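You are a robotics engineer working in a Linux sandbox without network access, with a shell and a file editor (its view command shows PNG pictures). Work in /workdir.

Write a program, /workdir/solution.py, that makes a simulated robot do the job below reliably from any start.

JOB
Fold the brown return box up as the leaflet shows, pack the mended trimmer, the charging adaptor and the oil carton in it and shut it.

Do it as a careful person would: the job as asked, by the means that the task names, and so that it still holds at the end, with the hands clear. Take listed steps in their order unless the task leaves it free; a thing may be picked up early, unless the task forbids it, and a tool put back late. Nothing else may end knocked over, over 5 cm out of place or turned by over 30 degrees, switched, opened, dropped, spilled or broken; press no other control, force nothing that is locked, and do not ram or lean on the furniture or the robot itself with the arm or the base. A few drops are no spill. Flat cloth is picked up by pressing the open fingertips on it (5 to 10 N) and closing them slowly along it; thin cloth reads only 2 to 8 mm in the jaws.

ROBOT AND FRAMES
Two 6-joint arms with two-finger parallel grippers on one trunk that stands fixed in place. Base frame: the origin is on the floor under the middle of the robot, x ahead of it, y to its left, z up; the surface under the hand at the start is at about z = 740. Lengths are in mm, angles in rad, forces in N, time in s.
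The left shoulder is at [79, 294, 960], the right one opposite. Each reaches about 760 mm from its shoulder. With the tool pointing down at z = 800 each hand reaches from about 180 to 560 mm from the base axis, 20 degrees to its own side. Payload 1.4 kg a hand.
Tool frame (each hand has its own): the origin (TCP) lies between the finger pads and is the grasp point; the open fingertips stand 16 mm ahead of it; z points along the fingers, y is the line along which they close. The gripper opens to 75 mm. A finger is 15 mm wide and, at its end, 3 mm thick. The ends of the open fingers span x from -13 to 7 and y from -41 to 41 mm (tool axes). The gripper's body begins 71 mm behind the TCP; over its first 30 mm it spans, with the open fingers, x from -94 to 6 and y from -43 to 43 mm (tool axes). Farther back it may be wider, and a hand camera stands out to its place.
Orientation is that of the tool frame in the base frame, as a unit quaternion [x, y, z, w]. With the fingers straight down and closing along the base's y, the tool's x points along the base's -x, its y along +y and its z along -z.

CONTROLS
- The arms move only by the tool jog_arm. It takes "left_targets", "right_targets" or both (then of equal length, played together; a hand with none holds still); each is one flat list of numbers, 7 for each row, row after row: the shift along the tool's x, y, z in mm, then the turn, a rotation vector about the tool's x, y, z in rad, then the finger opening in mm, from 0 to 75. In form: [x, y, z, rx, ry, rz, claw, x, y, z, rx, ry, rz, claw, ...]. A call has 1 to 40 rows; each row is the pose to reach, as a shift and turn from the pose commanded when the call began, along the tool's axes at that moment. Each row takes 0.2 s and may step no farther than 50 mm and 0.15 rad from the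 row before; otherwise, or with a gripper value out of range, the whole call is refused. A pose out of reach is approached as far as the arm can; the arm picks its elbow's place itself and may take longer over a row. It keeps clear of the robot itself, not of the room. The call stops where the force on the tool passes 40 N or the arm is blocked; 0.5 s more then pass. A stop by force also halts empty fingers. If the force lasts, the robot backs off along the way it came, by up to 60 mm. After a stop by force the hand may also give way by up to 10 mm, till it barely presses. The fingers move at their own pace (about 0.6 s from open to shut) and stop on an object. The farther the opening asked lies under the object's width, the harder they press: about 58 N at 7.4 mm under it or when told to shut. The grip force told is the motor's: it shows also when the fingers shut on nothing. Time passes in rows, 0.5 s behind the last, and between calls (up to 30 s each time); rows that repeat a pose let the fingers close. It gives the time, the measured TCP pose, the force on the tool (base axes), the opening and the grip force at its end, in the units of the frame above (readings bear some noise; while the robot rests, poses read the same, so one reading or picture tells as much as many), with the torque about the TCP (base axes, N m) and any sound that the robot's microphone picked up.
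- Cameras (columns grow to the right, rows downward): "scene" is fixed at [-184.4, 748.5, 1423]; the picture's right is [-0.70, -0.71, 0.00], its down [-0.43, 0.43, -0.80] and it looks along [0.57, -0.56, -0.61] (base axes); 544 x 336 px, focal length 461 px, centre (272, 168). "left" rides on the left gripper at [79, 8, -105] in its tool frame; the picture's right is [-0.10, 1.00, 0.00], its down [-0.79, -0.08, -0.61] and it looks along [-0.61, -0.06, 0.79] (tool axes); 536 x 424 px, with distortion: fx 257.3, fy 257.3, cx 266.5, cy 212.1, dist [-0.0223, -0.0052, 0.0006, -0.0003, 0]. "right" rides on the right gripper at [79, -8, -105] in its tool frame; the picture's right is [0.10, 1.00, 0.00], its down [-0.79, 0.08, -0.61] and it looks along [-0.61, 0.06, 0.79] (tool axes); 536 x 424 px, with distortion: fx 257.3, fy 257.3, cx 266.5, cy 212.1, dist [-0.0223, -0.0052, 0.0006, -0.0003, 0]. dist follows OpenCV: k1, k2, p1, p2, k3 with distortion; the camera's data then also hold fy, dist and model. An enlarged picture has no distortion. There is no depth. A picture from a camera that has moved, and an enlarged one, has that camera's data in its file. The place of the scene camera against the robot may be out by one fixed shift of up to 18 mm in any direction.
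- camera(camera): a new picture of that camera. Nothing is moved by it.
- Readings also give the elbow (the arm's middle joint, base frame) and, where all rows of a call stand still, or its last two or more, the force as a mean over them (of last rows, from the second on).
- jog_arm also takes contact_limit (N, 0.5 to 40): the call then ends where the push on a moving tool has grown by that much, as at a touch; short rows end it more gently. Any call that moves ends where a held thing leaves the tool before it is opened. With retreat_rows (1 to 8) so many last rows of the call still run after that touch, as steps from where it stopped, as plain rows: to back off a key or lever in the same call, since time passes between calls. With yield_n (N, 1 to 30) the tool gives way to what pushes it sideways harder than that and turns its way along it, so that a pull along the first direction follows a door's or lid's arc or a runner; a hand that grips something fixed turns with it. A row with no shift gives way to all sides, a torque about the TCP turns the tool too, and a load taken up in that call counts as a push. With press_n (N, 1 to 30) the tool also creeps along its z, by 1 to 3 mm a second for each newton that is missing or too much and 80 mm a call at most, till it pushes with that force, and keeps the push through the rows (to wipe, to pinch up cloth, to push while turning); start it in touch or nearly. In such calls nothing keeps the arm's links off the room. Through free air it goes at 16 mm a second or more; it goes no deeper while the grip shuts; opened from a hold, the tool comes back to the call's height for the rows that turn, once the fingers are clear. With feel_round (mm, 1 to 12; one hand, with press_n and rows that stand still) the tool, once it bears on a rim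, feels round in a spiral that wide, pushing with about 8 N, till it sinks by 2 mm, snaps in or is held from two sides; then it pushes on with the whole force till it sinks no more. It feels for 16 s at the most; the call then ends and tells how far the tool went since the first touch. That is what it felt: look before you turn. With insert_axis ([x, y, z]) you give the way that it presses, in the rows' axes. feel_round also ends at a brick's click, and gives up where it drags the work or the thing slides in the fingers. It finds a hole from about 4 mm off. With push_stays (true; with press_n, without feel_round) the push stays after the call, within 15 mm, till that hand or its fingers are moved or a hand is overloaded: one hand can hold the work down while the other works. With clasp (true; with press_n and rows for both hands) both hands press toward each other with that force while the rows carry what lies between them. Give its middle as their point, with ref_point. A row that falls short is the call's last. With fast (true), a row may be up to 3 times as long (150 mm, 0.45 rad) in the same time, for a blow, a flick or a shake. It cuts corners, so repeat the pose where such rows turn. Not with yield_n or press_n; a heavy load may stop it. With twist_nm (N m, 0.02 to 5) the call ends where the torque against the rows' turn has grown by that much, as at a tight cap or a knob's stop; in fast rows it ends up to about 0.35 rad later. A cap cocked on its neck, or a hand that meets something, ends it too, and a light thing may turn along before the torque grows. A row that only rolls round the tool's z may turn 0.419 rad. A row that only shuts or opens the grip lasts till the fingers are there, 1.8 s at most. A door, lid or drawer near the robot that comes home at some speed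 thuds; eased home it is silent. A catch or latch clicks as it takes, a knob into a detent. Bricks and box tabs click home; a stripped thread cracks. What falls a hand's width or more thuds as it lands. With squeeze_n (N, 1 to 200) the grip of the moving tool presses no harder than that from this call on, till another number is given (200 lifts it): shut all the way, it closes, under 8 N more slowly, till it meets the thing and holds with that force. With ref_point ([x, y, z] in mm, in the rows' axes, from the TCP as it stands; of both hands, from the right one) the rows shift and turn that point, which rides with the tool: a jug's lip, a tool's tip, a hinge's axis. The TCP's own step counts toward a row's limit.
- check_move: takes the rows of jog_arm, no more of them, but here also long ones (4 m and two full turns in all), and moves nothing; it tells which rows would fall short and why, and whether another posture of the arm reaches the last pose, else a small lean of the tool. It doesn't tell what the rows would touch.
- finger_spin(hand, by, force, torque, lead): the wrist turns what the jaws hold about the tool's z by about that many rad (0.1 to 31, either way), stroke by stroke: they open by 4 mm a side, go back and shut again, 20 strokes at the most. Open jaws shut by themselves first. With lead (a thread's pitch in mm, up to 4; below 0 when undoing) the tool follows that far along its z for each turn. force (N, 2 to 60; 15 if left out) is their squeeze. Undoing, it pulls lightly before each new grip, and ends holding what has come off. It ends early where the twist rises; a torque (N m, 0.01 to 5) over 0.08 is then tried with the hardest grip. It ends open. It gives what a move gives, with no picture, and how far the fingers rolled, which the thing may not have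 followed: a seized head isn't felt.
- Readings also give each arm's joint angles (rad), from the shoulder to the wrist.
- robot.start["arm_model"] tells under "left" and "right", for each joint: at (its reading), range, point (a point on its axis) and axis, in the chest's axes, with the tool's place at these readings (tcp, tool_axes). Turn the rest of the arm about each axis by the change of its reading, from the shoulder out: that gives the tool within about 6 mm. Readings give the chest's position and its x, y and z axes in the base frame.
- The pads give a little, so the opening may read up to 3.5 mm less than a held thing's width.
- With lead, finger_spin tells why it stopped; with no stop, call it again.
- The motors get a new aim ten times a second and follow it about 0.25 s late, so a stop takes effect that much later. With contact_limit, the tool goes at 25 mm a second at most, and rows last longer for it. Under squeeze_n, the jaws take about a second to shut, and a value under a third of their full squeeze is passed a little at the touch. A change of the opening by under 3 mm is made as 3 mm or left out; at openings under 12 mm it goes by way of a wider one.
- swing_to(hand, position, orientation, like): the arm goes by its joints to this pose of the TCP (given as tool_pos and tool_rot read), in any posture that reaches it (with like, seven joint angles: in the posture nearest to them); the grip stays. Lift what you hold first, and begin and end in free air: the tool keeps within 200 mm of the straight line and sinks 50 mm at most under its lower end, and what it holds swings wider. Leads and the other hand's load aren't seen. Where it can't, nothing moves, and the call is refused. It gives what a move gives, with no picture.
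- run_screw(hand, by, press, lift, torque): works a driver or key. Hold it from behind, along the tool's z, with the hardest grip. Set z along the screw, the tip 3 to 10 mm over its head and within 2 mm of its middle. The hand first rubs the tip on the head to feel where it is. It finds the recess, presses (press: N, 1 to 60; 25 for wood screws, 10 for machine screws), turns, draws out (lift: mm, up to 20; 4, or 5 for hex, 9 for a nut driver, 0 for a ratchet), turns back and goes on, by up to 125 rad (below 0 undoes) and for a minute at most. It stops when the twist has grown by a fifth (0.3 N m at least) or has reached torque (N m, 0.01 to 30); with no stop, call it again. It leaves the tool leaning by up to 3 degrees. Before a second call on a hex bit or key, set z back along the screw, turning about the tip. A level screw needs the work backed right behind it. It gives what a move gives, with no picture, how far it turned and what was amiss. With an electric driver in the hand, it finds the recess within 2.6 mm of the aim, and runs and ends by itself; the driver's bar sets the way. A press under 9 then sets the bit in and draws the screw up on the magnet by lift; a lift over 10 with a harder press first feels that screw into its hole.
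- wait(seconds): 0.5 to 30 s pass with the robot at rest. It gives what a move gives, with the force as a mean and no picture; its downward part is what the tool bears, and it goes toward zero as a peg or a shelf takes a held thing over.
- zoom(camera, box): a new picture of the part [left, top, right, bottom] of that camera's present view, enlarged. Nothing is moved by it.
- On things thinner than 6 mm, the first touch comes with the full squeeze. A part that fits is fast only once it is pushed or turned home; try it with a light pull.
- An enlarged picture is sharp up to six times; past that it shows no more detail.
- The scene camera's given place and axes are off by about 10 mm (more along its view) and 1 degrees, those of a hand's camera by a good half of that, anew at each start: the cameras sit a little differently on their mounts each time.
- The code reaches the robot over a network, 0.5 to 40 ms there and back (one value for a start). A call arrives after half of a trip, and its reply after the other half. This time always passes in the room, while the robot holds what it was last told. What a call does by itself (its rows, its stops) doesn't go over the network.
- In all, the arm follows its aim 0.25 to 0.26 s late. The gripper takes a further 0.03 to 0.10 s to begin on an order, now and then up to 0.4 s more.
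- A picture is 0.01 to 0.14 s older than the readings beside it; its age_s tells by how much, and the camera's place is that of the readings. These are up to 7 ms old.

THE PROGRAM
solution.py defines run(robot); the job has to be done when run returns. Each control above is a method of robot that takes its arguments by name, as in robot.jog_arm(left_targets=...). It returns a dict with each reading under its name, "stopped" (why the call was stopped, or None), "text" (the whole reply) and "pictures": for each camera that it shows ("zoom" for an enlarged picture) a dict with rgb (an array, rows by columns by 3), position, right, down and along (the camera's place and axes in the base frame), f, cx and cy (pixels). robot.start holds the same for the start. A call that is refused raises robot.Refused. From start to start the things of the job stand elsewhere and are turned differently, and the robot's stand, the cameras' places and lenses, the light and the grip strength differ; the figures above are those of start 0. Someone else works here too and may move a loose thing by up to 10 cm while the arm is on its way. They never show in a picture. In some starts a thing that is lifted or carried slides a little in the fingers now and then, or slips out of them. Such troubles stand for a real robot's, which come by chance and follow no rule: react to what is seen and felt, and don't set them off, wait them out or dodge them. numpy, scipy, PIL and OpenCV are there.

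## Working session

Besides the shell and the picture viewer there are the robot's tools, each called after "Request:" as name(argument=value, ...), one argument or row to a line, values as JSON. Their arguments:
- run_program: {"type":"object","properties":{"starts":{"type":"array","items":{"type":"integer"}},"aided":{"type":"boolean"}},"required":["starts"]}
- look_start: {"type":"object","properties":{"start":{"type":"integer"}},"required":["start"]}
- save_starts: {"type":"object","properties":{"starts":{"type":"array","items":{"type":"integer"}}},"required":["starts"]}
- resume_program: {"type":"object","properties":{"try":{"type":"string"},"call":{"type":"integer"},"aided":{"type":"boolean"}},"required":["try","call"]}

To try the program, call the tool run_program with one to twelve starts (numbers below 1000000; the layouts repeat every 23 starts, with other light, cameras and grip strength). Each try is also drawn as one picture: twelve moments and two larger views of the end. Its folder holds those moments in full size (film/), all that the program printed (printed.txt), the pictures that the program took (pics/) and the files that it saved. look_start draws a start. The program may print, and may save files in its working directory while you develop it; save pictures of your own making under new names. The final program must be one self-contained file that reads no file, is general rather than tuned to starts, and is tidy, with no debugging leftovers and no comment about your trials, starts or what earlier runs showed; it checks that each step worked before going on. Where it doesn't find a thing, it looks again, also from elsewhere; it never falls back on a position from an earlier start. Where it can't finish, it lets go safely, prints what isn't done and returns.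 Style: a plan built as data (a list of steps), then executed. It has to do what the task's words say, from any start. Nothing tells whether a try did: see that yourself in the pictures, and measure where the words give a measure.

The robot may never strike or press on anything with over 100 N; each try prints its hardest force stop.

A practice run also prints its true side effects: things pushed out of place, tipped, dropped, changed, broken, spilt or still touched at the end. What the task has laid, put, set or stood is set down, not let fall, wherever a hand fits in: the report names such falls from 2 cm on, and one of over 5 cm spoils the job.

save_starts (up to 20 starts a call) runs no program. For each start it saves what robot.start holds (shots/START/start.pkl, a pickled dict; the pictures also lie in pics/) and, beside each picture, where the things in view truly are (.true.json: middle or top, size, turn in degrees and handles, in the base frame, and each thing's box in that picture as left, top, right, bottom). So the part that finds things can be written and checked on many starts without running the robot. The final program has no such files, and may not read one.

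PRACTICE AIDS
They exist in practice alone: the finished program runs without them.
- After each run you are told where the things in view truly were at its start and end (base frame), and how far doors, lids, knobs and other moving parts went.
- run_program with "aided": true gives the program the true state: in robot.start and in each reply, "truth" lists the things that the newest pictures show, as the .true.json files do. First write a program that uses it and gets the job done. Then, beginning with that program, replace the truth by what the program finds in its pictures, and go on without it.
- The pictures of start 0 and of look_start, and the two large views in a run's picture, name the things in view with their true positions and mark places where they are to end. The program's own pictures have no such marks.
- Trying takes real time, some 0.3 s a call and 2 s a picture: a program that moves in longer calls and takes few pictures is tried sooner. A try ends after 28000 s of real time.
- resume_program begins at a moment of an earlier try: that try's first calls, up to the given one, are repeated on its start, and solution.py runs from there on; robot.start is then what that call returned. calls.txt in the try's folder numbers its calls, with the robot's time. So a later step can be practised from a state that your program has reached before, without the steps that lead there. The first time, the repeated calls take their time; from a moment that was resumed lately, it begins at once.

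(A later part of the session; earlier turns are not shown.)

```bash
cd /workdir; cat src/d_survey.py src/e_move.py
```

```text
SECTION('Finding the things')
SURVEY=((300,195,1000,0),(410,170,1010,24),(270,150,1010,-10),(350,260,1030,12),(330,120,1000,6))
FOUND=.62
def map_table(cell,shots):
    """Takes the table top, its near edge and the leaflet from the pictures. False while they do not show the leaflet."""
    top=np.zeros_like(cell.table); edges=[]; feet=[foot for foot in (find_leaflet(*shot) for shot in shots) if foot is not None]
    for view,camera in shots:
        shown,table,card=from_above(view,camera,view.table,view.card>.5); green=cv2.morphologyEx((shown&table).astype(np.uint8),cv2.MORPH_OPEN,np.ones((5,5),np.uint8))>0
        top|=green; first=green.argmax(0); columns=np.arange(len(first))
        edges+=list(TABLE_X[first[green.any(0)&(first>3)&shown[first-4,columns]&~card[first-2,columns]&(np.abs(TABLE_Y-50)<300)]])
    if not feet or not top.any(): return False
    start,end=min(feet,key=lambda foot:foot[1,1]-foot[0,1]); back=np.r_[unit(end-start)[::-1]*[1,-1]*.5,1]
    cell.leaflet=np.array([(*point,TABLE)+back*height for point in np.linspace(start,end,25) for height in range(0,271,18)])
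    nearest=TABLE_X[top.any(1).argmax()]; edges=[x for x in edges if x<nearest+35]; cell.table_edge=np.median(edges) if len(edges)>25 else nearest
    cell.table=cv2.fillConvexPoly(top.astype(np.uint8),cv2.convexHull(np.argwhere(top)[:,::-1]),1)>0
    return True
def survey(cell):
    """Finds the blank, the table top, the leaflet and the things to pack."""
    shots=[]; mapped=False
    for count,(x,y,z,tilt) in enumerate(SURVEY,1):
        cell.travel({hand:Way(inv(cell.box())@pose([x,side*y,z],DOWN@ry(-tilt)),75) for hand,side in zip(HANDS,(1,-1))})
        for hand in HANDS:
            if not shots: cell.tracker.set_box(on_table(420,130,15),15,3)
            if cell.look(hand,far=not shots): shots.append((cell.views[hand],cell.camera(hand)))
        mapped=count>1 and map_table(cell,shots)
        if mapped:
            found={name:max((cell.spot(*shot,name) for shot in shots),key=lambda fit:fit[1]) for name in ITEMS}
            cell.items={name:T for name,(T,quality) in found.items() if quality>FOUND}
            if len(cell.items)==len(ITEMS) and len(cell.mounts)==2 and (cell.table_edge>220 or count>2): return
    if not mapped: raise Trouble('the %s is not to be seen'%('leaflet' if shots else 'blank'))
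def find(cell,name):
    """Looks for a thing where it was last seen, then over the rest of the table."""
    last=[cell.items.pop(name)[:3,3]] if name in cell.items else []
    for point in last+[cell.box()[:3,3]]+[(x,y,TABLE) for y in (-170,-330,0) for x in (cell.table_edge+110,cell.table_edge+290)]:
        try: choice=cell.choose([o for hand in HANDS for o in cell.viewpoints(hand,xf(inv(cell.box()),point))])
        except Trouble: continue
        hand=choice.work.hand; cell.travel({hand:choice.work.ways[0],OTHER[hand]:choice.helper.ways[0]}); cell.look(hand)
        T,quality=cell.spot(cell.views[hand],cell.camera(hand),name)
        if quality>FOUND:
            cell.items[name]=T; return
    raise Trouble('the %s is not to be seen'%name)
SECTION('Holding and sliding the box')
HOME=np.array([412,135,0.])
PACKING=np.array([412,105,4.])
def press_force(lean,most=17.):
    """The hardest push on the table that a hand leaning this much can make without sliding."""
    return min(most,6.8/sin(max(lean,1)))
def holds(points,press=15.):
    """Options for holding the blank down at one of these points with the open fingertips."""
    options=[]
    for hand,(i,point),yaw,lean in product(HANDS,enumerate(points),range(-150,181,30),(0,20,-20,36,-36)):
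        at=(lowest(lean),0,16); way=Way(placed([*point,CARD+.4],rz(yaw)@DOWN@ry(-lean),at),75,-UP*press_force(abs(lean),press),at)
        options.append(Option(hand,[way,way.raised(85)],i*.7+abs(lean)*.12,(point,yaw,lean)))
    return options
def hold_down(cell,hand,way):
    cell.go(hand,way.raised(8),step=30); cell.move(hand,way.raised(0),way,step=8,rest=1)
def let_up(cell,hand,way):
    cell.move(hand,way.raised(0),step=15); cell.go(hand,way.raised(85))
def near(a,b,mm,degrees):
    d=place_of(inv(a)@b); return np.hypot(*d[:2])<mm and abs(d[2])<degrees
def plan_slide(cell,goal):
    D=inv(cell.box())@goal; points=[(0,20),(0,-20),(-30,0),(0,60)]*(not cell.packed)+[(0,175),(0,220),(-25,200)]
    options=[o._replace(ways=o.ways+[way._replace(T=D@way.T) for way in o.ways]) for o in holds(points,10)]
    return cell.choose(options,[o for o in cell.parked() if cell.rate(o,cell.supposing(place_of(goal)).obstacles()).room>0],skip=NAMES[1:])
def slide(cell,goal):
    """Draws the box over the table with two fingertips."""
    for _ in range(4):
        if near(cell.box(),goal,9,2.5): return
        for part in (1,.5,.25):
            stop=on_table(*place_of(cell.box())*(1-part)+place_of(goal)*part); choice=attempt(plan_slide,cell,stop)
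            if choice and choice.spare>0: break
        if not choice: raise Trouble('the box is out of reach')
        hand,(hold,above,*_)=choice.work[:2]; start=cell.box(); cell.travel({hand:above,OTHER[hand]:choice.helper.ways[0]}); cell.locate(hand)
        if not near(cell.box(),start,20,6): continue
        hold_down(cell,hand,hold); start=cell.box(); grip=inv(cell.true(hand))@start; aim=stop
        for _ in range(3):
            moved=cell.move(hand,hold._replace(T=inv(start)@aim@hold.T),step=10,swivel=2.3,rest=2); now=on_table(*place_of(cell.true(hand)@grip))
            if not moved or near(now,stop,4,1.5) or not near(now,stop,30,10): break
            aim=stop@inv(now)@aim
        cell.tracker.set_box(now,3+.05*np.linalg.norm((now-start)[:3,3]),1.5); let_up(cell,hand,hold); cell.locate(hand)
def clearance(cell,T):
    """The room between the box, if it lay at T, and the loose things and the leaflet."""
    card=xf(T,card_points(cell.angles,above=-9)); things=[item_points(name,spot) for name,spot in cell.items.items()]
    return min([cell.before_leaflet(card).min()+12]+[cdist(card[:,:2],points[:,:2]).min() for points in things])
def can_slide(cell,goal):
    start=place_of(cell.box()); least=min(clearance(cell,cell.box())-1,14)
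    if xf(goal,lattice((-76,76),(-80,80),[0]))[:,0].min()<cell.table_edge or xf(goal,220*EV)[0]<cell.table_edge+40 or clearance(cell,goal)<22: return False
    return all(clearance(cell,on_table(*start*(1-t)+place_of(goal)*t))>least for t in (.1,.25,.5,.75))
def attempt(plan,*arguments):
    try: return plan(*arguments)
    except Trouble: return None
def merit(choices): return min(min(c.spare,8)-c.work.cost-c.helper.cost for c in choices) if choices else -np.inf
def best_place(cell,plan,good,home):
    """The merit of the best place for the box that it can be slid to, and that place. Places near home come first."""
    now=place_of(cell.box()); home=np.r_[np.clip(home[0],cell.table_edge+100,np.inf),home[1:]]; scale=np.array([1,1.5,.3])
    places=home+lattice(range(-120,121,20),range(-90,91,30),range(-24,33,8)); tried=[]; best=(-np.inf,None)
    order=np.linalg.norm((places-home)/scale,axis=1)+.25*np.linalg.norm((places-now)/scale,axis=1)
    for place in places[np.argsort(order)]:
        if len(tried)>=30 or best[0]>=good+3-len(tried)/4: break
        if any(np.linalg.norm((place-other)/scale)<15+1.2*len(tried) for other in tried) or not can_slide(cell,on_table(*place)): continue
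        tried.append(place); value=merit(attempt(plan,cell.supposing(place)))
        if value>best[0]: best=value,on_table(*place)
    return best
def arrange(cell,plan,good=-4.,home=HOME):
    """Makes a plan, after sliding the box and clearing things away if the arms have too little room."""
    for turn in range(5):
        choices=attempt(plan,cell)
        if merit(choices)>=good-2*turn: break
        value,goal=best_place(cell,plan,good,home); in_way=max(cell.items,key=lambda name:cell.items[name][1,3],default=None)
        if max(value,merit(choices))<good-3 and in_way and cell.items[in_way][1,3]>-190:
            bare=cell.supposing(place_of(cell.box())); bare.items={}
            if best_place(bare,plan,good,home)[0]>max(value,merit(choices))+3:
                set_aside(cell,in_way); continue
        if value<merit(choices)+2 or goal is None: break
        slide(cell,goal)
    else: choices=attempt(plan,cell)
    if not choices: raise Trouble('the arms find no room for it')
    return choices
SECTION('Carrying the things')
def grasps(cell,name,goals):
    """Options for taking a thing by its sides and setting it down at one of the (pose in the box frame, cost) goals."""
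    T=inv(cell.box())@cell.items[name]; options=[]
    for hand,flip,tilt,roll,(goal,cost) in product(HANDS,(0,180),range(-42,43,7),(0,9,-9,18,-18),goals):
        G=pose([0,0,5+16*cos(tilt)],rz(flip)@DOWN@ry(tilt)); width=ITEMS[name].size[1]
        pick=Way(T@shifted(about(12*UP,rx(roll))@G,UP*30*sin(abs(roll))),width+30); put=Way(goal@G,width+10)
        options.append(Option(hand,[pick,put,pick.raised(80),put.raised(80)],abs(tilt)*.2+abs(roll)*.8+cost,(goal,flip,tilt,roll)))
    return options
def plan_carry(cell,name,goals):
    options=grasps(cell,name,goals); points=cell.obstacles([name]); picks={}
    for option in options:
        key=option.hand,option.grip[1:]
        if key not in picks: picks[key]=cell.rate(option._replace(ways=option.ways[::2]),points).room>-8
    return [cell.choose([o for o in options if picks[o.hand,o.grip[1:]]],skip=[name])]
def holding(cell,hand,name):
    _,width,height=ITEMS[name].size; return min(width,height)-5<cell.width(hand)<width+4
def take(cell,name,choice):
    """Goes to a thing, aims anew and grips it. False if it has moved so far that a new plan is needed."""
    hand,(pick,_,over,_)=choice.work[:2]; planned=cell.items[name]; grip=inv(planned)@cell.box()@pick.T
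    cell.travel({hand:over.opened(75),OTHER[hand]:choice.helper.ways[0]})
    for height in (80,38):
        T,quality=cell.spot(cell.view(hand),cell.camera(hand),name)
        if quality<FOUND-.15:
            find(cell,name); return False
        T=T@pose([0,0,0],rz(180*(abs(place_of(inv(planned)@T)[2])>90))); cell.items[name]=T
        if not near(planned,T,25,12): return False
        pick=pick._replace(T=inv(cell.box())@T@grip); offset=cell.settle(hand,pick.raised(38).opened(75),1.5)
    pick=pick.moved(offset); cell.move(hand,pick.raised(36),pick,step=10,rest=1)
    if cell.lag(hand,pick.moved(-offset))[2]>-8: cell.move(hand,pick.opened(0),rest=6,squeeze_n=24)
    if holding(cell,hand,name): return True
    cell.back_off(hand); find(cell,name); return False
def carry(cell,name,choice,height):
    """Takes a thing to its goal at this height and sets it down. False if it did not get there."""
    if not take(cell,name,choice): return False
    hand=choice.work.hand; goal=choice.work.grip[0]; put=choice.work.ways[1].opened(0); lifted=Way(inv(cell.box())@cell.true(hand),0).raised(height)
    start=cell.items.pop(name)
    try:
        cell.move(hand,lifted,step=15,rest=1)
        if holding(cell,hand,name): cell.travel({hand:put.raised(height)},step=25)
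        if holding(cell,hand,name): cell.look(hand)
        if holding(cell,hand,name): put=put.moved(cell.settle(hand,put.raised(height),1.5))
        arrived=holding(cell,hand,name)
        if arrived: cell.move(hand,put.raised(6),step=12); cell.move(hand,put.raised(-2),step=4,rest=2)
    except Trouble:
        arrived=False
        if holding(cell,hand,name): cell.move(hand,lifted,lifted.raised(-height-2),step=12,rest=2)
    below=cell.true(hand)[:3,3]; cell.items[name]=cell.box()@goal if arrived else on_table(*below[:2],place_of(start)[2])
    if arrived: cell.move(hand,put.raised(-1).opened(choice.work.ways[1].width),rest=3); cell.go(hand,choice.work.ways[3],step=20)
    else: cell.back_off(hand)
    T,quality=cell.spot(cell.view(hand),cell.camera(hand),name)
    if quality>FOUND-.15: cell.items[name]=T
    elif not arrived: find(cell,name)
    return arrived
def set_aside(cell,name):
    """Puts a thing on a free part of the table that is out of the box's way and within easy reach."""
    for _ in range(4):
        others=np.r_[cell.things([name]),xf(cell.box(),card_points(cell.angles,above=-9))]; goals=[]; now=cell.items[name]
        for x,y,yaw in product(range(290,541,50),(-220,-280,-340),(0,35,-35,70,-70)):
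            T=on_table(x,y,place_of(now)[2]+yaw); points=item_points(name,T); room=cdist(points[:,:2],others[:,:2]).min()
            if room>35 and cell.bears(points-[20,30,0]).all() and cell.before_leaflet(points).min()>20:
                goals.append((inv(cell.box())@T,max(60-room,0)*.2+np.linalg.norm((T-now)[:3,3])*.01+abs(x-420)*.015+abs(yaw)*.01))
        choice,=plan_carry(cell,name,sorted(goals,key=lambda goal:goal[1])[:24])
        if carry(cell,name,choice,38): return
    raise Trouble('the %s cannot be moved'%name)
def in_box(cell,name):
    points=item_corners(name,inv(cell.box())@cell.items[name]); return (np.abs(points[:,:2])<(104,88)).all()
def pack(cell,name):
    """Lays a thing in its place in the box."""
    goals=[(pose([ITEMS[name].slot,2,CARD],rz(yaw)),0.) for yaw in (90,-90)]
    def plan(cell): return plan_carry(cell,name,goals)
    if name in cell.packed: return
    if name not in cell.items: find(cell,name)
    for _ in range(6):
        if in_box(cell,name):
            cell.packed[name]=shifted(inv(cell.box())@cell.items.pop(name),UP*CARD); return
        if merit(attempt(plan,cell))<-8 and best_place(cell,plan,-4,PACKING)[0]<-8: set_aside(cell,name)
        choice,=arrange(cell,plan,-6,PACKING); carry(cell,name,choice,72)
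    raise Trouble('the %s is not in the box'%name)
```

```bash
cd /workdir; cat src/f_fold.py
```

```text
SECTION('Creasing a panel')
SOFT,KEEP=10.5,.645
def peak_for(rest):
    """How far a crease has to be bent so that it springs back to this angle."""
    return rest/KEEP+SOFT
Crease=namedtuple('Crease','point out reach spots')
CREASES={'far':Crease(101.5*EU,EU,51.5,(0,30,-30,60,-60)),'near':Crease(-101.5*EU,-EU,51.5,(0,30,-30,60,-60)),
    'inner':Crease(-144.4*EV,-EV,48.8,(0,20,-20)),'flap':Crease(301*EV,EV,42.3,(0,30,-30,60,-60)),
    'far wing':Crease(97.5*EU,EU,42.5,(225,205,250)),'near wing':Crease(-97.5*EU,-EU,42.5,(225,205,250))}
def on_crease(crease,along): return crease.point+np.abs(np.cross(UP,crease.out))*along
def pinch_way(crease,grip,roll,width,inset,height=CARD+.4,press=None):
    """The jaws across a crease, the inner fingertip inset from it, the tool rolled in."""
    along,side,tilt,_=grip; R=frame(crease.out*sin(roll)-UP*cos(roll),side*crease.out)@ry(-tilt); at=(lowest(tilt),-side*width/2,16)
    return Way(placed(on_crease(crease,along)-crease.out*inset+UP*height,R,at),width,None if press is None else -UP*press,at)
def plan_pinch(cell,name):
    crease=CREASES[name]; options=[]
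    for hand,along,side,tilt,most in product(HANDS,crease.spots,(1,-1),(0,12,-12,24,-24,34,-34),(44,35,28)):
        grip=(along,side,tilt,most); press=press_force(most)
        poses=[(most,4,0,3,press),(most,crease.reach,-4,3,press),(-2.5,crease.reach+15,9,3,17),(-2.5,75,15,75)]+[(30,40,48,3,13),(0,75,40,3,13)]*(name not in ('inner','flap'))
        options.append(Option(hand,[pinch_way(crease,grip,*p) for p in poses],abs(tilt)*.4+crease.spots.index(along)*.5+(44-most)*.9,grip))
    return [cell.choose(options,skip=family(name))]
class Pinch:
    """One hand astride a crease whose inner panel lies on the table."""
    def __init__(self,cell,name):
        self.cell,self.name,self.crease=cell,name,CREASES[name]; choice,=arrange(cell,lambda cell:plan_pinch(cell,name))
        self.option,self.spare=choice.work,choice.spare; self.hand,self.grip=choice.work.hand,choice.work.grip; self.tilt,self.most=self.grip[2:]
        cell.travel({self.hand:self.way(0,75,15,75),OTHER[self.hand]:choice.helper.ways[0]}); self.measure(self.angle()-30,self.angle()+30)
    def way(self,*arguments,**options): return pinch_way(self.crease,self.grip,*arguments,**options)
    def angle(self): return self.cell.angles[self.name]
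    def measure(self,low,high): self.cell.locate(self.hand,{self.name:(max(low,-2),min(high,125))})
    def has_room(self): return self.cell.rate(self.option,self.cell.obstacles(family(self.name))).room>min(self.spare-3,-3)
    def dip(self,width,more=0.):
        """The roll at which the outer fingertip is on the table while the inner one is on the card."""
        return -(np.degrees(CARD/width)+more)/cos(self.tilt)
    def press(self,roll,most=17.): return press_force(np.degrees(np.arccos(cos(roll)*cos(self.tilt*.8))),most)
    def land(self,width,inset,dip,press=17.):
        cell,hand=self.cell,self.hand; cell.go(hand,self.way(dip,width,inset,65)); cell.go(hand,self.way(dip,width,inset,14),rest=1); before=cell.box(); cell.look(hand)
        if not near(before,cell.box(),14,5): raise Trouble('the box has moved')
        offset=cell.settle(hand,self.way(dip,width,inset,11),axes=(1,1,0))
        cell.move(hand,self.way(dip,width,inset).moved(offset),self.way(dip,width,inset,press=press).moved(offset),step=8,rest=1)
    def take_edge(self):
        """Pinches the flat panel between its crease and its edge. Returns how far past the crease the inner fingertip stands."""
        cell,hand,reach=self.cell,self.hand,self.crease.reach
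        for more in (.4,-.5,1.5,2.8):
            dip=self.dip(reach,more); self.land(reach+15,9,self.dip(reach+15,more),12)
            cell.move(hand,self.way(dip,reach+7,8,press=12),self.way(dip,reach-1.5,0,press=12),rest=4,squeeze_n=18)
            pressed=self.way(dip,reach-1,0,press=self.press(0,23)); cell.move(hand,pressed.opened(reach-1.5),rest=1); cell.move(hand,pressed.opened(reach-8),rest=4,squeeze_n=12)
            if cell.width(hand)>reach-4.5: return max(reach-.5-cell.width(hand),0)
            cell.move(hand,self.way(0,reach-6,0,press=6).opened(reach-4),self.way(0,reach-6,0,14),self.way(0,reach+15,9,20),step=14)
        raise Trouble('the %s panel slips from the fingers'%self.name)
    def take_raised(self,inset):
        """Pinches a panel that stands up a little; if it slides into the jaws, they clamp it. Returns the inset."""
        cell,hand=self.cell,self.hand; span=self.crease.reach*cos(self.angle())+inset; self.land(span+12,inset+1.5,self.dip(span))
        cell.move(hand,self.way(self.dip(span),span-1,inset,press=17).opened(0),rest=7,squeeze_n=11)
        if cell.width(hand)>=span-8 or self.angle()<=25: return inset
        cell.move(hand,self.way(0,CARD,1.3,press=8).opened(0),rest=7,squeeze_n=55); return 1.3
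    def roll_up(self):
        """Bends the panel up by rolling the hand over the crease."""
        cell,hand=self.cell,self.hand; start=self.angle(); rolls=np.arange(self.most,0,-2.5)[::-1]
        if start<9: out,inset,jaws,most=self.take_edge(),0.,self.crease.reach-10,23
        else: out,inset,jaws,most=0.,self.take_raised(np.interp(start,(12,32),(-1,1.5))),0.,17
        width=cell.width(hand)
        def roll(rolls,**options):
            ways=[self.way(r,width,inset-out*cos(r),CARD+.4+out*sin(r),self.press(r,most)*(1 if width>8 else .5)).opened(jaws) for r in rolls]
            return cell.move(hand,*ways,swivel=4.6,**options) and cell.width(hand)>jaws+1
        if roll(rolls[rolls<24]) and roll(rolls[rolls>=24],squeeze_n=10) if start<9 else roll(rolls): cell.wait(3)
        width=cell.width(hand); wide=min(max(self.crease.reach+10,width+8),75); inset=max(inset,0)
        back=[self.way(self.most*(1-k),width+4+k*(wide-width-4),inset,press=8) for k in np.linspace(0,1,8)]
        if cell.reply['stopped'] or not cell.move(hand,*back,self.way(0,wide,inset,9),step=14,swivel=7): cell.back_off(hand)
        cell.go(hand,self.way(0,75,15,75),rest=1); self.measure(start-8,start+55)
    def over(self,angle,inset):
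        """The outer fingertip on the panel at this angle, the inner one holding the blank down."""
        most=min(self.most,38.); r=inset*(.62 if most>33 else .53)
        if angle<=92+most:
            roll=np.interp(angle,(85,85+most),(0,most)); width=inset*cos(roll)+self.crease.reach*cos(angle-roll)+CARD/2
        else:
            roll=min(np.degrees(np.arctan2(r*sin(angle)-CARD/2*(cos(angle)+1),inset+r*cos(angle)+CARD/2*sin(angle))),most)
            width=(inset*sin(angle)+CARD/2*(1+cos(angle)))/sin(angle-roll)
        return self.way(roll,min(width,75),inset,press=.9*self.press(roll,15))
    def press_over(self,peak):
        """Bends a standing panel over by shutting the jaws on it. False if they could not span it for the whole bend."""
        cell,hand,reach,start=self.cell,self.hand,self.crease.reach,self.angle(); inset=min(reach+7,69-max(reach*cos(start),0))
        ways=[self.over(angle,inset) for angle in np.arange(peak if inset>=reach else min(peak,132),start-4,-4.)[::-1]]; self.land(75,inset,self.dip(75))
        if cell.move(hand,*ways,step=7,swivel=4.6,rest=2,squeeze_n=25): cell.wait(4)
        if cell.reply['stopped'] or not cell.move(hand,*ways[::-1],self.way(0,75,inset,8),step=9,swivel=5.7): cell.back_off(hand)
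        cell.go(hand,self.way(0,75,inset,65),self.way(0,75,15,75)); self.measure(start-8,start+55); return inset>=reach
def fold_up(cell,name,least,wanted=0.,peak=0.):
    """Creases a panel till it stands at the wanted angle or, if none is given, at the least."""
    pinch=None; weak=0
    for _ in range(12):
        if not (pinch and pinch.has_room()): pinch=Pinch(cell,name)
        before=pinch.angle()
        if before>=max(wanted-3,least) or weak>=2: break
        if before<min(50,least) or not wanted: pinch.roll_up()
        else:
            if pinch.press_over(peak): peak=min(peak+max(wanted-pinch.angle(),0)/KEEP*.8,173)
            weak+=pinch.angle()<before+2
    if cell.angles[name]<least: raise Trouble('the %s panel does not stay up'%name)
def fold_sides(cell):
    """Stands both sides up, first the one that is easier to reach."""
    for name in sorted(('far','near'),key=lambda name:-merit(attempt(plan_pinch,cell,name))):
        if cell.angles[name]<74: fold_up(cell,name,68,79,141)
SECTION('The ears')
def finger_edges(sign):
    d=np.arange(0,46,3.); return np.concatenate([np.c_[x+0*d,sign*y+0*d,-d] for x in (7,-4-.75*d) for y in (0,3+.15*d)])
def ear_way(ear,grip,angle):
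    """The inner finger behind the ear at this angle, the outer one backing the side wall."""
    side,tilt,roll,lean=grip; su,sv=np.sign(PANELS[ear].outline.mean(0)); eu,ev=su*EU,sv*EV; R=frame(eu*sin(roll)-UP*cos(roll),side*eu)@ry(tilt)
    radial,normal=ev*cos(angle)-eu*sin(angle),eu*cos(angle)+ev*sin(angle); back=101.5+CARD/2+np.interp(angle,(100,125),(lean+8,2)); width=30.
    for _ in range(3):
        z=19-width/2*sin(roll)
        inner,outer=[p[p[:,2]+at<max(47,at+4)] for p,at in ((finger_edges(-side)@R.T,z),(finger_edges(side)@R.T,z+width*sin(roll)))]
        lead=inner[(inner@(normal+ev*(angle<20))).argmin()]
        tip=eu*(101.5+np.interp(angle,(0,35,60,100),(lean,-6,-6,0)))+ev*83.2+radial*(44-lead@radial)+normal*(CARD/2-(inner@normal).min())+UP*z
        width=float(np.clip((back-(outer@eu).min()-tip@eu)/cos(roll),0,75))
    at=(0,-side*width/2,16); force=-np.interp(angle,(0,15,145),(0,1,3.6))*normal*[np.interp(angle,(100,125),(1,0)),1,1]
    return Way(placed(tip,R,at),width,force,at)
def plan_ear(cell,ear):
    wall=PANELS[ear].parent; su,sv=np.sign(PANELS[ear].outline.mean(0)); options=[]
    for hand,side,tilt,roll in product(HANDS,(1,-1),(0,12,-12,24,-24,34,-34),(0,10,-10,20)):
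        grip=(side,tilt,roll,48*cos(cell.angles[wall])); ways=[ear_way(ear,grip,angle) for angle in (-14,80,145)]
        edges=finger_edges(1)@ways[0].T[:3,:3].T; ahead=-sv*edges[:,1]; slant=ahead[edges[:,2]<25].max()-ahead[::16].max()
        options.append(Option(hand,ways+[ways[0].raised(55)],slant*1.2+abs(tilt)*.04+abs(roll)*.7,grip))
    spots=[(u,v) for v in ((-30,-115,-165) if sv>0 else (30,115,190,-165)) for u in (0,-su*40)]
    return [cell.choose(options,holds(spots),skip=(ear,wall))]
def fold_ear(cell,ear,wanted=86.):
    """Turns an ear in while the other hand holds the blank down."""
    if cell.angles[ear]>wanted-7: return
    (work,helper,_),=arrange(cell,lambda cell:plan_ear(cell,ear)); hand,grip=work.hand,work.grip; hold,above=helper.ways
    wall=PANELS[ear].parent; out=np.sign(PANELS[ear].outline.mean(0))[0]*EU; peak=peak_for(wanted); planned=cell.box()
    def measure(): cell.locate(hand,{ear:(-6,120),wall:(cell.angles[wall]-4,cell.angles[wall]+8)})
    cell.travel({hand:work.ways[-1],helper.hand:above}); cell.locate(helper.hand)
    if not near(planned,cell.box(),20,6): raise Trouble('the box has moved')
    hold_down(cell,helper.hand,hold); measure()
    for _ in range(3):
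        if cell.angles[ear]>wanted-7: break
        start=cell.angles[ear]-14; first=ear_way(ear,grip,start).raised(0); cell.go(hand,first.raised(55))
        cell.move(hand,first.moved(cell.settle(hand,first.raised(40),2)),step=15); ways=[ear_way(ear,grip,angle) for angle in np.arange(peak,start,-9)[::-1]]
        if not cell.move(hand,*ways,step=10,rest=22,squeeze_n=60) and not cell.slipped(): raise Trouble('the hand is blocked at the %s'%ear)
        wide=Way(shifted(ways[-1].T,out*(6-(75-ways[-1].width)/2)),75); cell.move(hand,wide,step=5,rest=2); cell.go(hand,wide.raised(60),step=20,rest=1); measure()
        if cell.angles[ear]>55: peak=min(peak+(wanted-cell.angles[ear])/KEEP*.8,168)
    let_up(cell,helper.hand,hold)
    if cell.angles[ear]<wanted-12: raise Trouble('the %s does not stay in'%ear)
SECTION('The front wall')
WEDGE=np.array([(x,k*np.interp(d,(0,28,42),(3,7.5,13.2)),16-d) for d in range(0,31) for x in (7,-4-.75*d) for k in (1,-1)])
HEM=('front','top','inner','near front ear','far front ear')
FLOOR=[(0,25),(0,45),(-30,35),(30,35),(0,60)]
def towards(degrees): return np.array([cos(degrees),sin(degrees)])
def sweep_ways(grip,start,peak=145.):
    """The shut fingers carry the inner wall's edge up, then push its face over."""
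    along,R=grip; crease=CREASES['inner']; plane=np.array([crease.out,UP]); P=WEDGE@R.T@plane.T; low=(P[:4,1]+.05*P[:4,0]).argmin(); P=P-P[low]
    def hinge(d): return 57.7*towards(np.interp(d,(14,40,85,115,145),(0,6,8,8,0)))+[-57.7,CARD/2]
    def corner(d): return hinge(d)+crease.reach*towards(d)+CARD/2*towards(d-90)
    def way(p,force=None): return Way(placed(on_crease(crease,along)+p@plane,R,WEDGE[low]),0.,None if force is None else force@plane,WEDGE[low])
    def tip(d):
        normal=towards(d-90); p=corner(d)-[sunk[:,0].min(),depth]
        return p if depth<4 or d<60 or ((p+P[:4]-hinge(d))@normal).min()>CARD/2 else corner(d)-depth*towards(d)-sunk[(sunk@normal).argmin()]
    depth=min(corner(start)[1],13.); sunk=P[P[:,1]<depth+1.4]; clear=np.array([max(corner(start)[0]-P[:56,0].min(),tip(start)[0])+7,tip(start)[1]])
    ways=[way(np.array([clear[0],max(60,corner(start)[1]+25)])),way(clear+[0,7]),way(clear,np.array([0,-2.*(depth<4)]))]
    for d in np.linspace(start,peak,int((peak-start)/13)+2):
        squeeze=5 if depth<4 else np.interp(d,(40,80),(3,0)); ways.append(way(tip(d),towards(d+90)*np.interp(d-start,(0,15,120),(-1.5*(depth<4),1,3))-towards(d)*squeeze))
    return ways
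def plan_sweep(cell):
    options=[]
    for hand,along,yaw,lean,tilt in product(HANDS,(0,20,-20),(90,-90,0,45,-45),(0,10,-10,18),(0,14,-14,28,-28)):
        grip=(along,rx(lean)@ry(-tilt)@rz(yaw-90)@DOWN); ways=sweep_ways(grip,15)
        options.append(Option(hand,[ways[i] for i in (3,-1,len(ways)//2+1,0)],abs(tilt)*.15+abs(lean-10)*.2+(yaw%90)*.1+abs(along)*.05,grip))
    return [cell.choose(options,holds(FLOOR),skip=('inner',))]
def crease_inner_wall(cell):
    """Creases the inner wall square to the front wall while that still lies flat."""
    if cell.angles['inner']>70: return
    if cell.angles['inner']<10.5: fold_up(cell,'inner',10.5)
    (work,helper,_),=arrange(cell,plan_sweep); hand=work.hand; hold,above=helper.ways; start=cell.angles['inner']
    cell.travel({hand:work.ways[-1].raised(20).opened(75),helper.hand:above}); cell.locate(helper.hand); hold_down(cell,helper.hand,hold); cell.locate(hand,{'inner':(start-6,start+6)})
    ways=sweep_ways(work.grip,cell.angles['inner']); cell.go(hand,ways[0],rest=2,squeeze_n=55)
    cell.follow(hand,ways[2:],cell.follow(hand,ways[1:2],within=1.5),step=10); cell.wait(4); free=ways[-1].raised(0)
    cell.move(hand,free.moved([0,-15,25]),free.moved([0,-45,50]),ways[0].raised(20),step=15); cell.go(hand,ways[0].raised(20).opened(75),rest=3)
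    let_up(cell,helper.hand,hold); cell.locate(hand,{'inner':(0,120)})
    if cell.angles['inner']<=70: raise Trouble('the inner wall does not stay up')
def astride(grip,point,lean,width=0.,finger=1):
    """The jaws across the front wall, the rear (1) or front (-1) fingertip at (v, z), the tool leaning to the front."""
    u,side,tilt=grip; R=frame(EV*sin(lean)-UP*cos(lean),side*EV)@ry(-tilt); at=(lowest(tilt),finger*side*width/2,16)
    return Way(placed([u,*point],R,at),width,None,at)
def wall_stroke(grip,start,lean=42.):
    """The front finger scoops the front wall up, the rear one then rolls the inner wall down over the ears."""
    def crease(front,top): return 51*towards(180-front)+6.7*towards(180-front-top)+[-86.7,CARD/2]
    def tip(front):
        face=max(front,90-lean); return np.maximum(crease(front,0)-12*towards(180-face)+CARD/2*towards(270-face),[-999,2])
    first=np.maximum(tip(start)+8*towards(180+lean),[-999,2]) if start>15 else np.array([-160,2.])
    ways=[astride(grip,p,lean,75,-1) for p in (first+65*towards(90+lean*(start>15)),first)]
    for front in np.linspace(start,88,int((88-start)/13)+2): ways.append(astride(grip,tip(front),np.interp(front,(62,88),(lean,35)),np.interp(front,(62,88),(75,46)),-1))
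    for d in range(0,76,15):
        p=crease(90,np.interp(d,(0,75),(8,30)))+41*towards(-d)+CARD/2*towards(90-d); roll=np.interp(d,(0,45,75),(25,8,0)); ways.append(astride(grip,p,roll,(p[0]+88)/cos(roll)))
    return ways
def pinch_rim(grip): return astride(grip,(-78.5,20),0,10.)
def rim_way(grip,height,press=None):
    """The shut fingertips on the rim of the double wall."""
    u,yaw,lean=grip; return Way(placed([u,-80.5,height],ry(np.sign(u)*lean)@rz(yaw)@DOWN),0.,None if press is None else -UP*press)
def plan_wall(cell):
    strokes,rims=[],[]
    for hand,u,tilt in product(HANDS,(55,-55,35,-35),(12,24,34)):
        grip=(u,-np.sign(u),tilt); ways=wall_stroke(grip,cell.angles['front']); strokes.append(Option(hand,ways[:2]+ways[:1:-3][::-1],abs(tilt-24)*.1+abs(abs(u)-55)*.05,grip))
    for hand,u,yaw,lean in product(HANDS,(60,-60,80,-80),range(-150,181,30),(0,10)):
        grip=(u,yaw,lean); rims.append(Option(hand,[rim_way(grip,50,32),rim_way(grip,62),rim_way(grip,120).opened(75)],lean*.3+2*abs(cos(yaw)),grip))
    ratings=cell.ranked(strokes,cell.obstacles(HEM),24); ends=[r.option._replace(ways=[r.option.ways[-1],pinch_rim(r.option.grip)],cost=r.option.cost+max(8-r.room,0)) for r in ratings]
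    lock=cell.choose(ends,rims,HEM,HEM); stroke=[r.option for r in ratings if (r.option.hand,r.option.grip)==(lock.work.hand,lock.work.grip)]
    return [cell.choose(stroke,holds(FLOOR),skip=HEM),lock._replace(work=stroke[0])]
def lock_front_wall(cell):
    """Stands the front wall up, rolls the inner wall down over the ears and presses its tabs home."""
    if cell.angles['top']>=85: return
    (work,helper,_),lock=arrange(cell,plan_wall,-8); hand,other,grip,rim=work.hand,helper.hand,work.grip,lock.helper.grip; hold,above=helper.ways
    cell.travel({hand:work.ways[0].raised(20),other:above}); cell.locate(other,{'front':(0,70),'inner':(60,130),'top':(0,40)}); hold_down(cell,other,hold); cell.locate(hand)
    ways=wall_stroke(grip,cell.angles['front']); cell.go(hand,ways[0]); push=cell.follow(hand,ways[1:],most=15,step=10,swivel=4.6,squeeze_n=55)
    last=pinch_rim(grip); cell.move(hand,last.opened(3).pushing(push*.5),rest=5); pinched=5<cell.width(hand)<13
    if not pinched: raise Trouble('the inner wall does not roll down')
    cell.follow(hand,[last],push*.5); folds=dict(cell.angles); cell.angles.update(front=90,top=54,inner=124,near=88,far=88,**dict.fromkeys(HEM[3:],90)); cell.clicks=0
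    try:
        let_up(cell,other,hold); cell.travel({other:rim_way(rim,120).opened(75)}); cell.look(other); cell.go(other,rim_way(rim,100),rest=2,squeeze_n=55)
        push=cell.follow(other,[rim_way(rim,66)],within=1.)*(1,1,0)
        for force in (6,12,17,22,26,29,32,35):
            way=rim_way(rim,57.5-force*.12,force); cell.move(other,way.pushing(way.force+push),step=5,rest=6)
            if cell.clicks>=2 or cell.lag(other,way)[2]>22: break
        cell.move(other,rim_way(rim,62),step=8); cell.go(other,rim_way(rim,120).opened(75),rim_way(rim,150).opened(75).moved(70*EV)); cell.move(hand,last.opened(30),rest=2); cell.go(hand,last.opened(30).raised(80))
    finally: cell.angles.update(front=50,top=10,inner=100,near=folds['near'],far=folds['far'])
    if cell.clicks: cell.angles.update(front=90,top=88,inner=92,near=89,far=89)
    cell.locate(other,{'front':(30,94)})
    if cell.clicks<2 or cell.angles['front']<80:
        cell.angles['top']=10; raise Trouble('the tabs have not clicked home')
```

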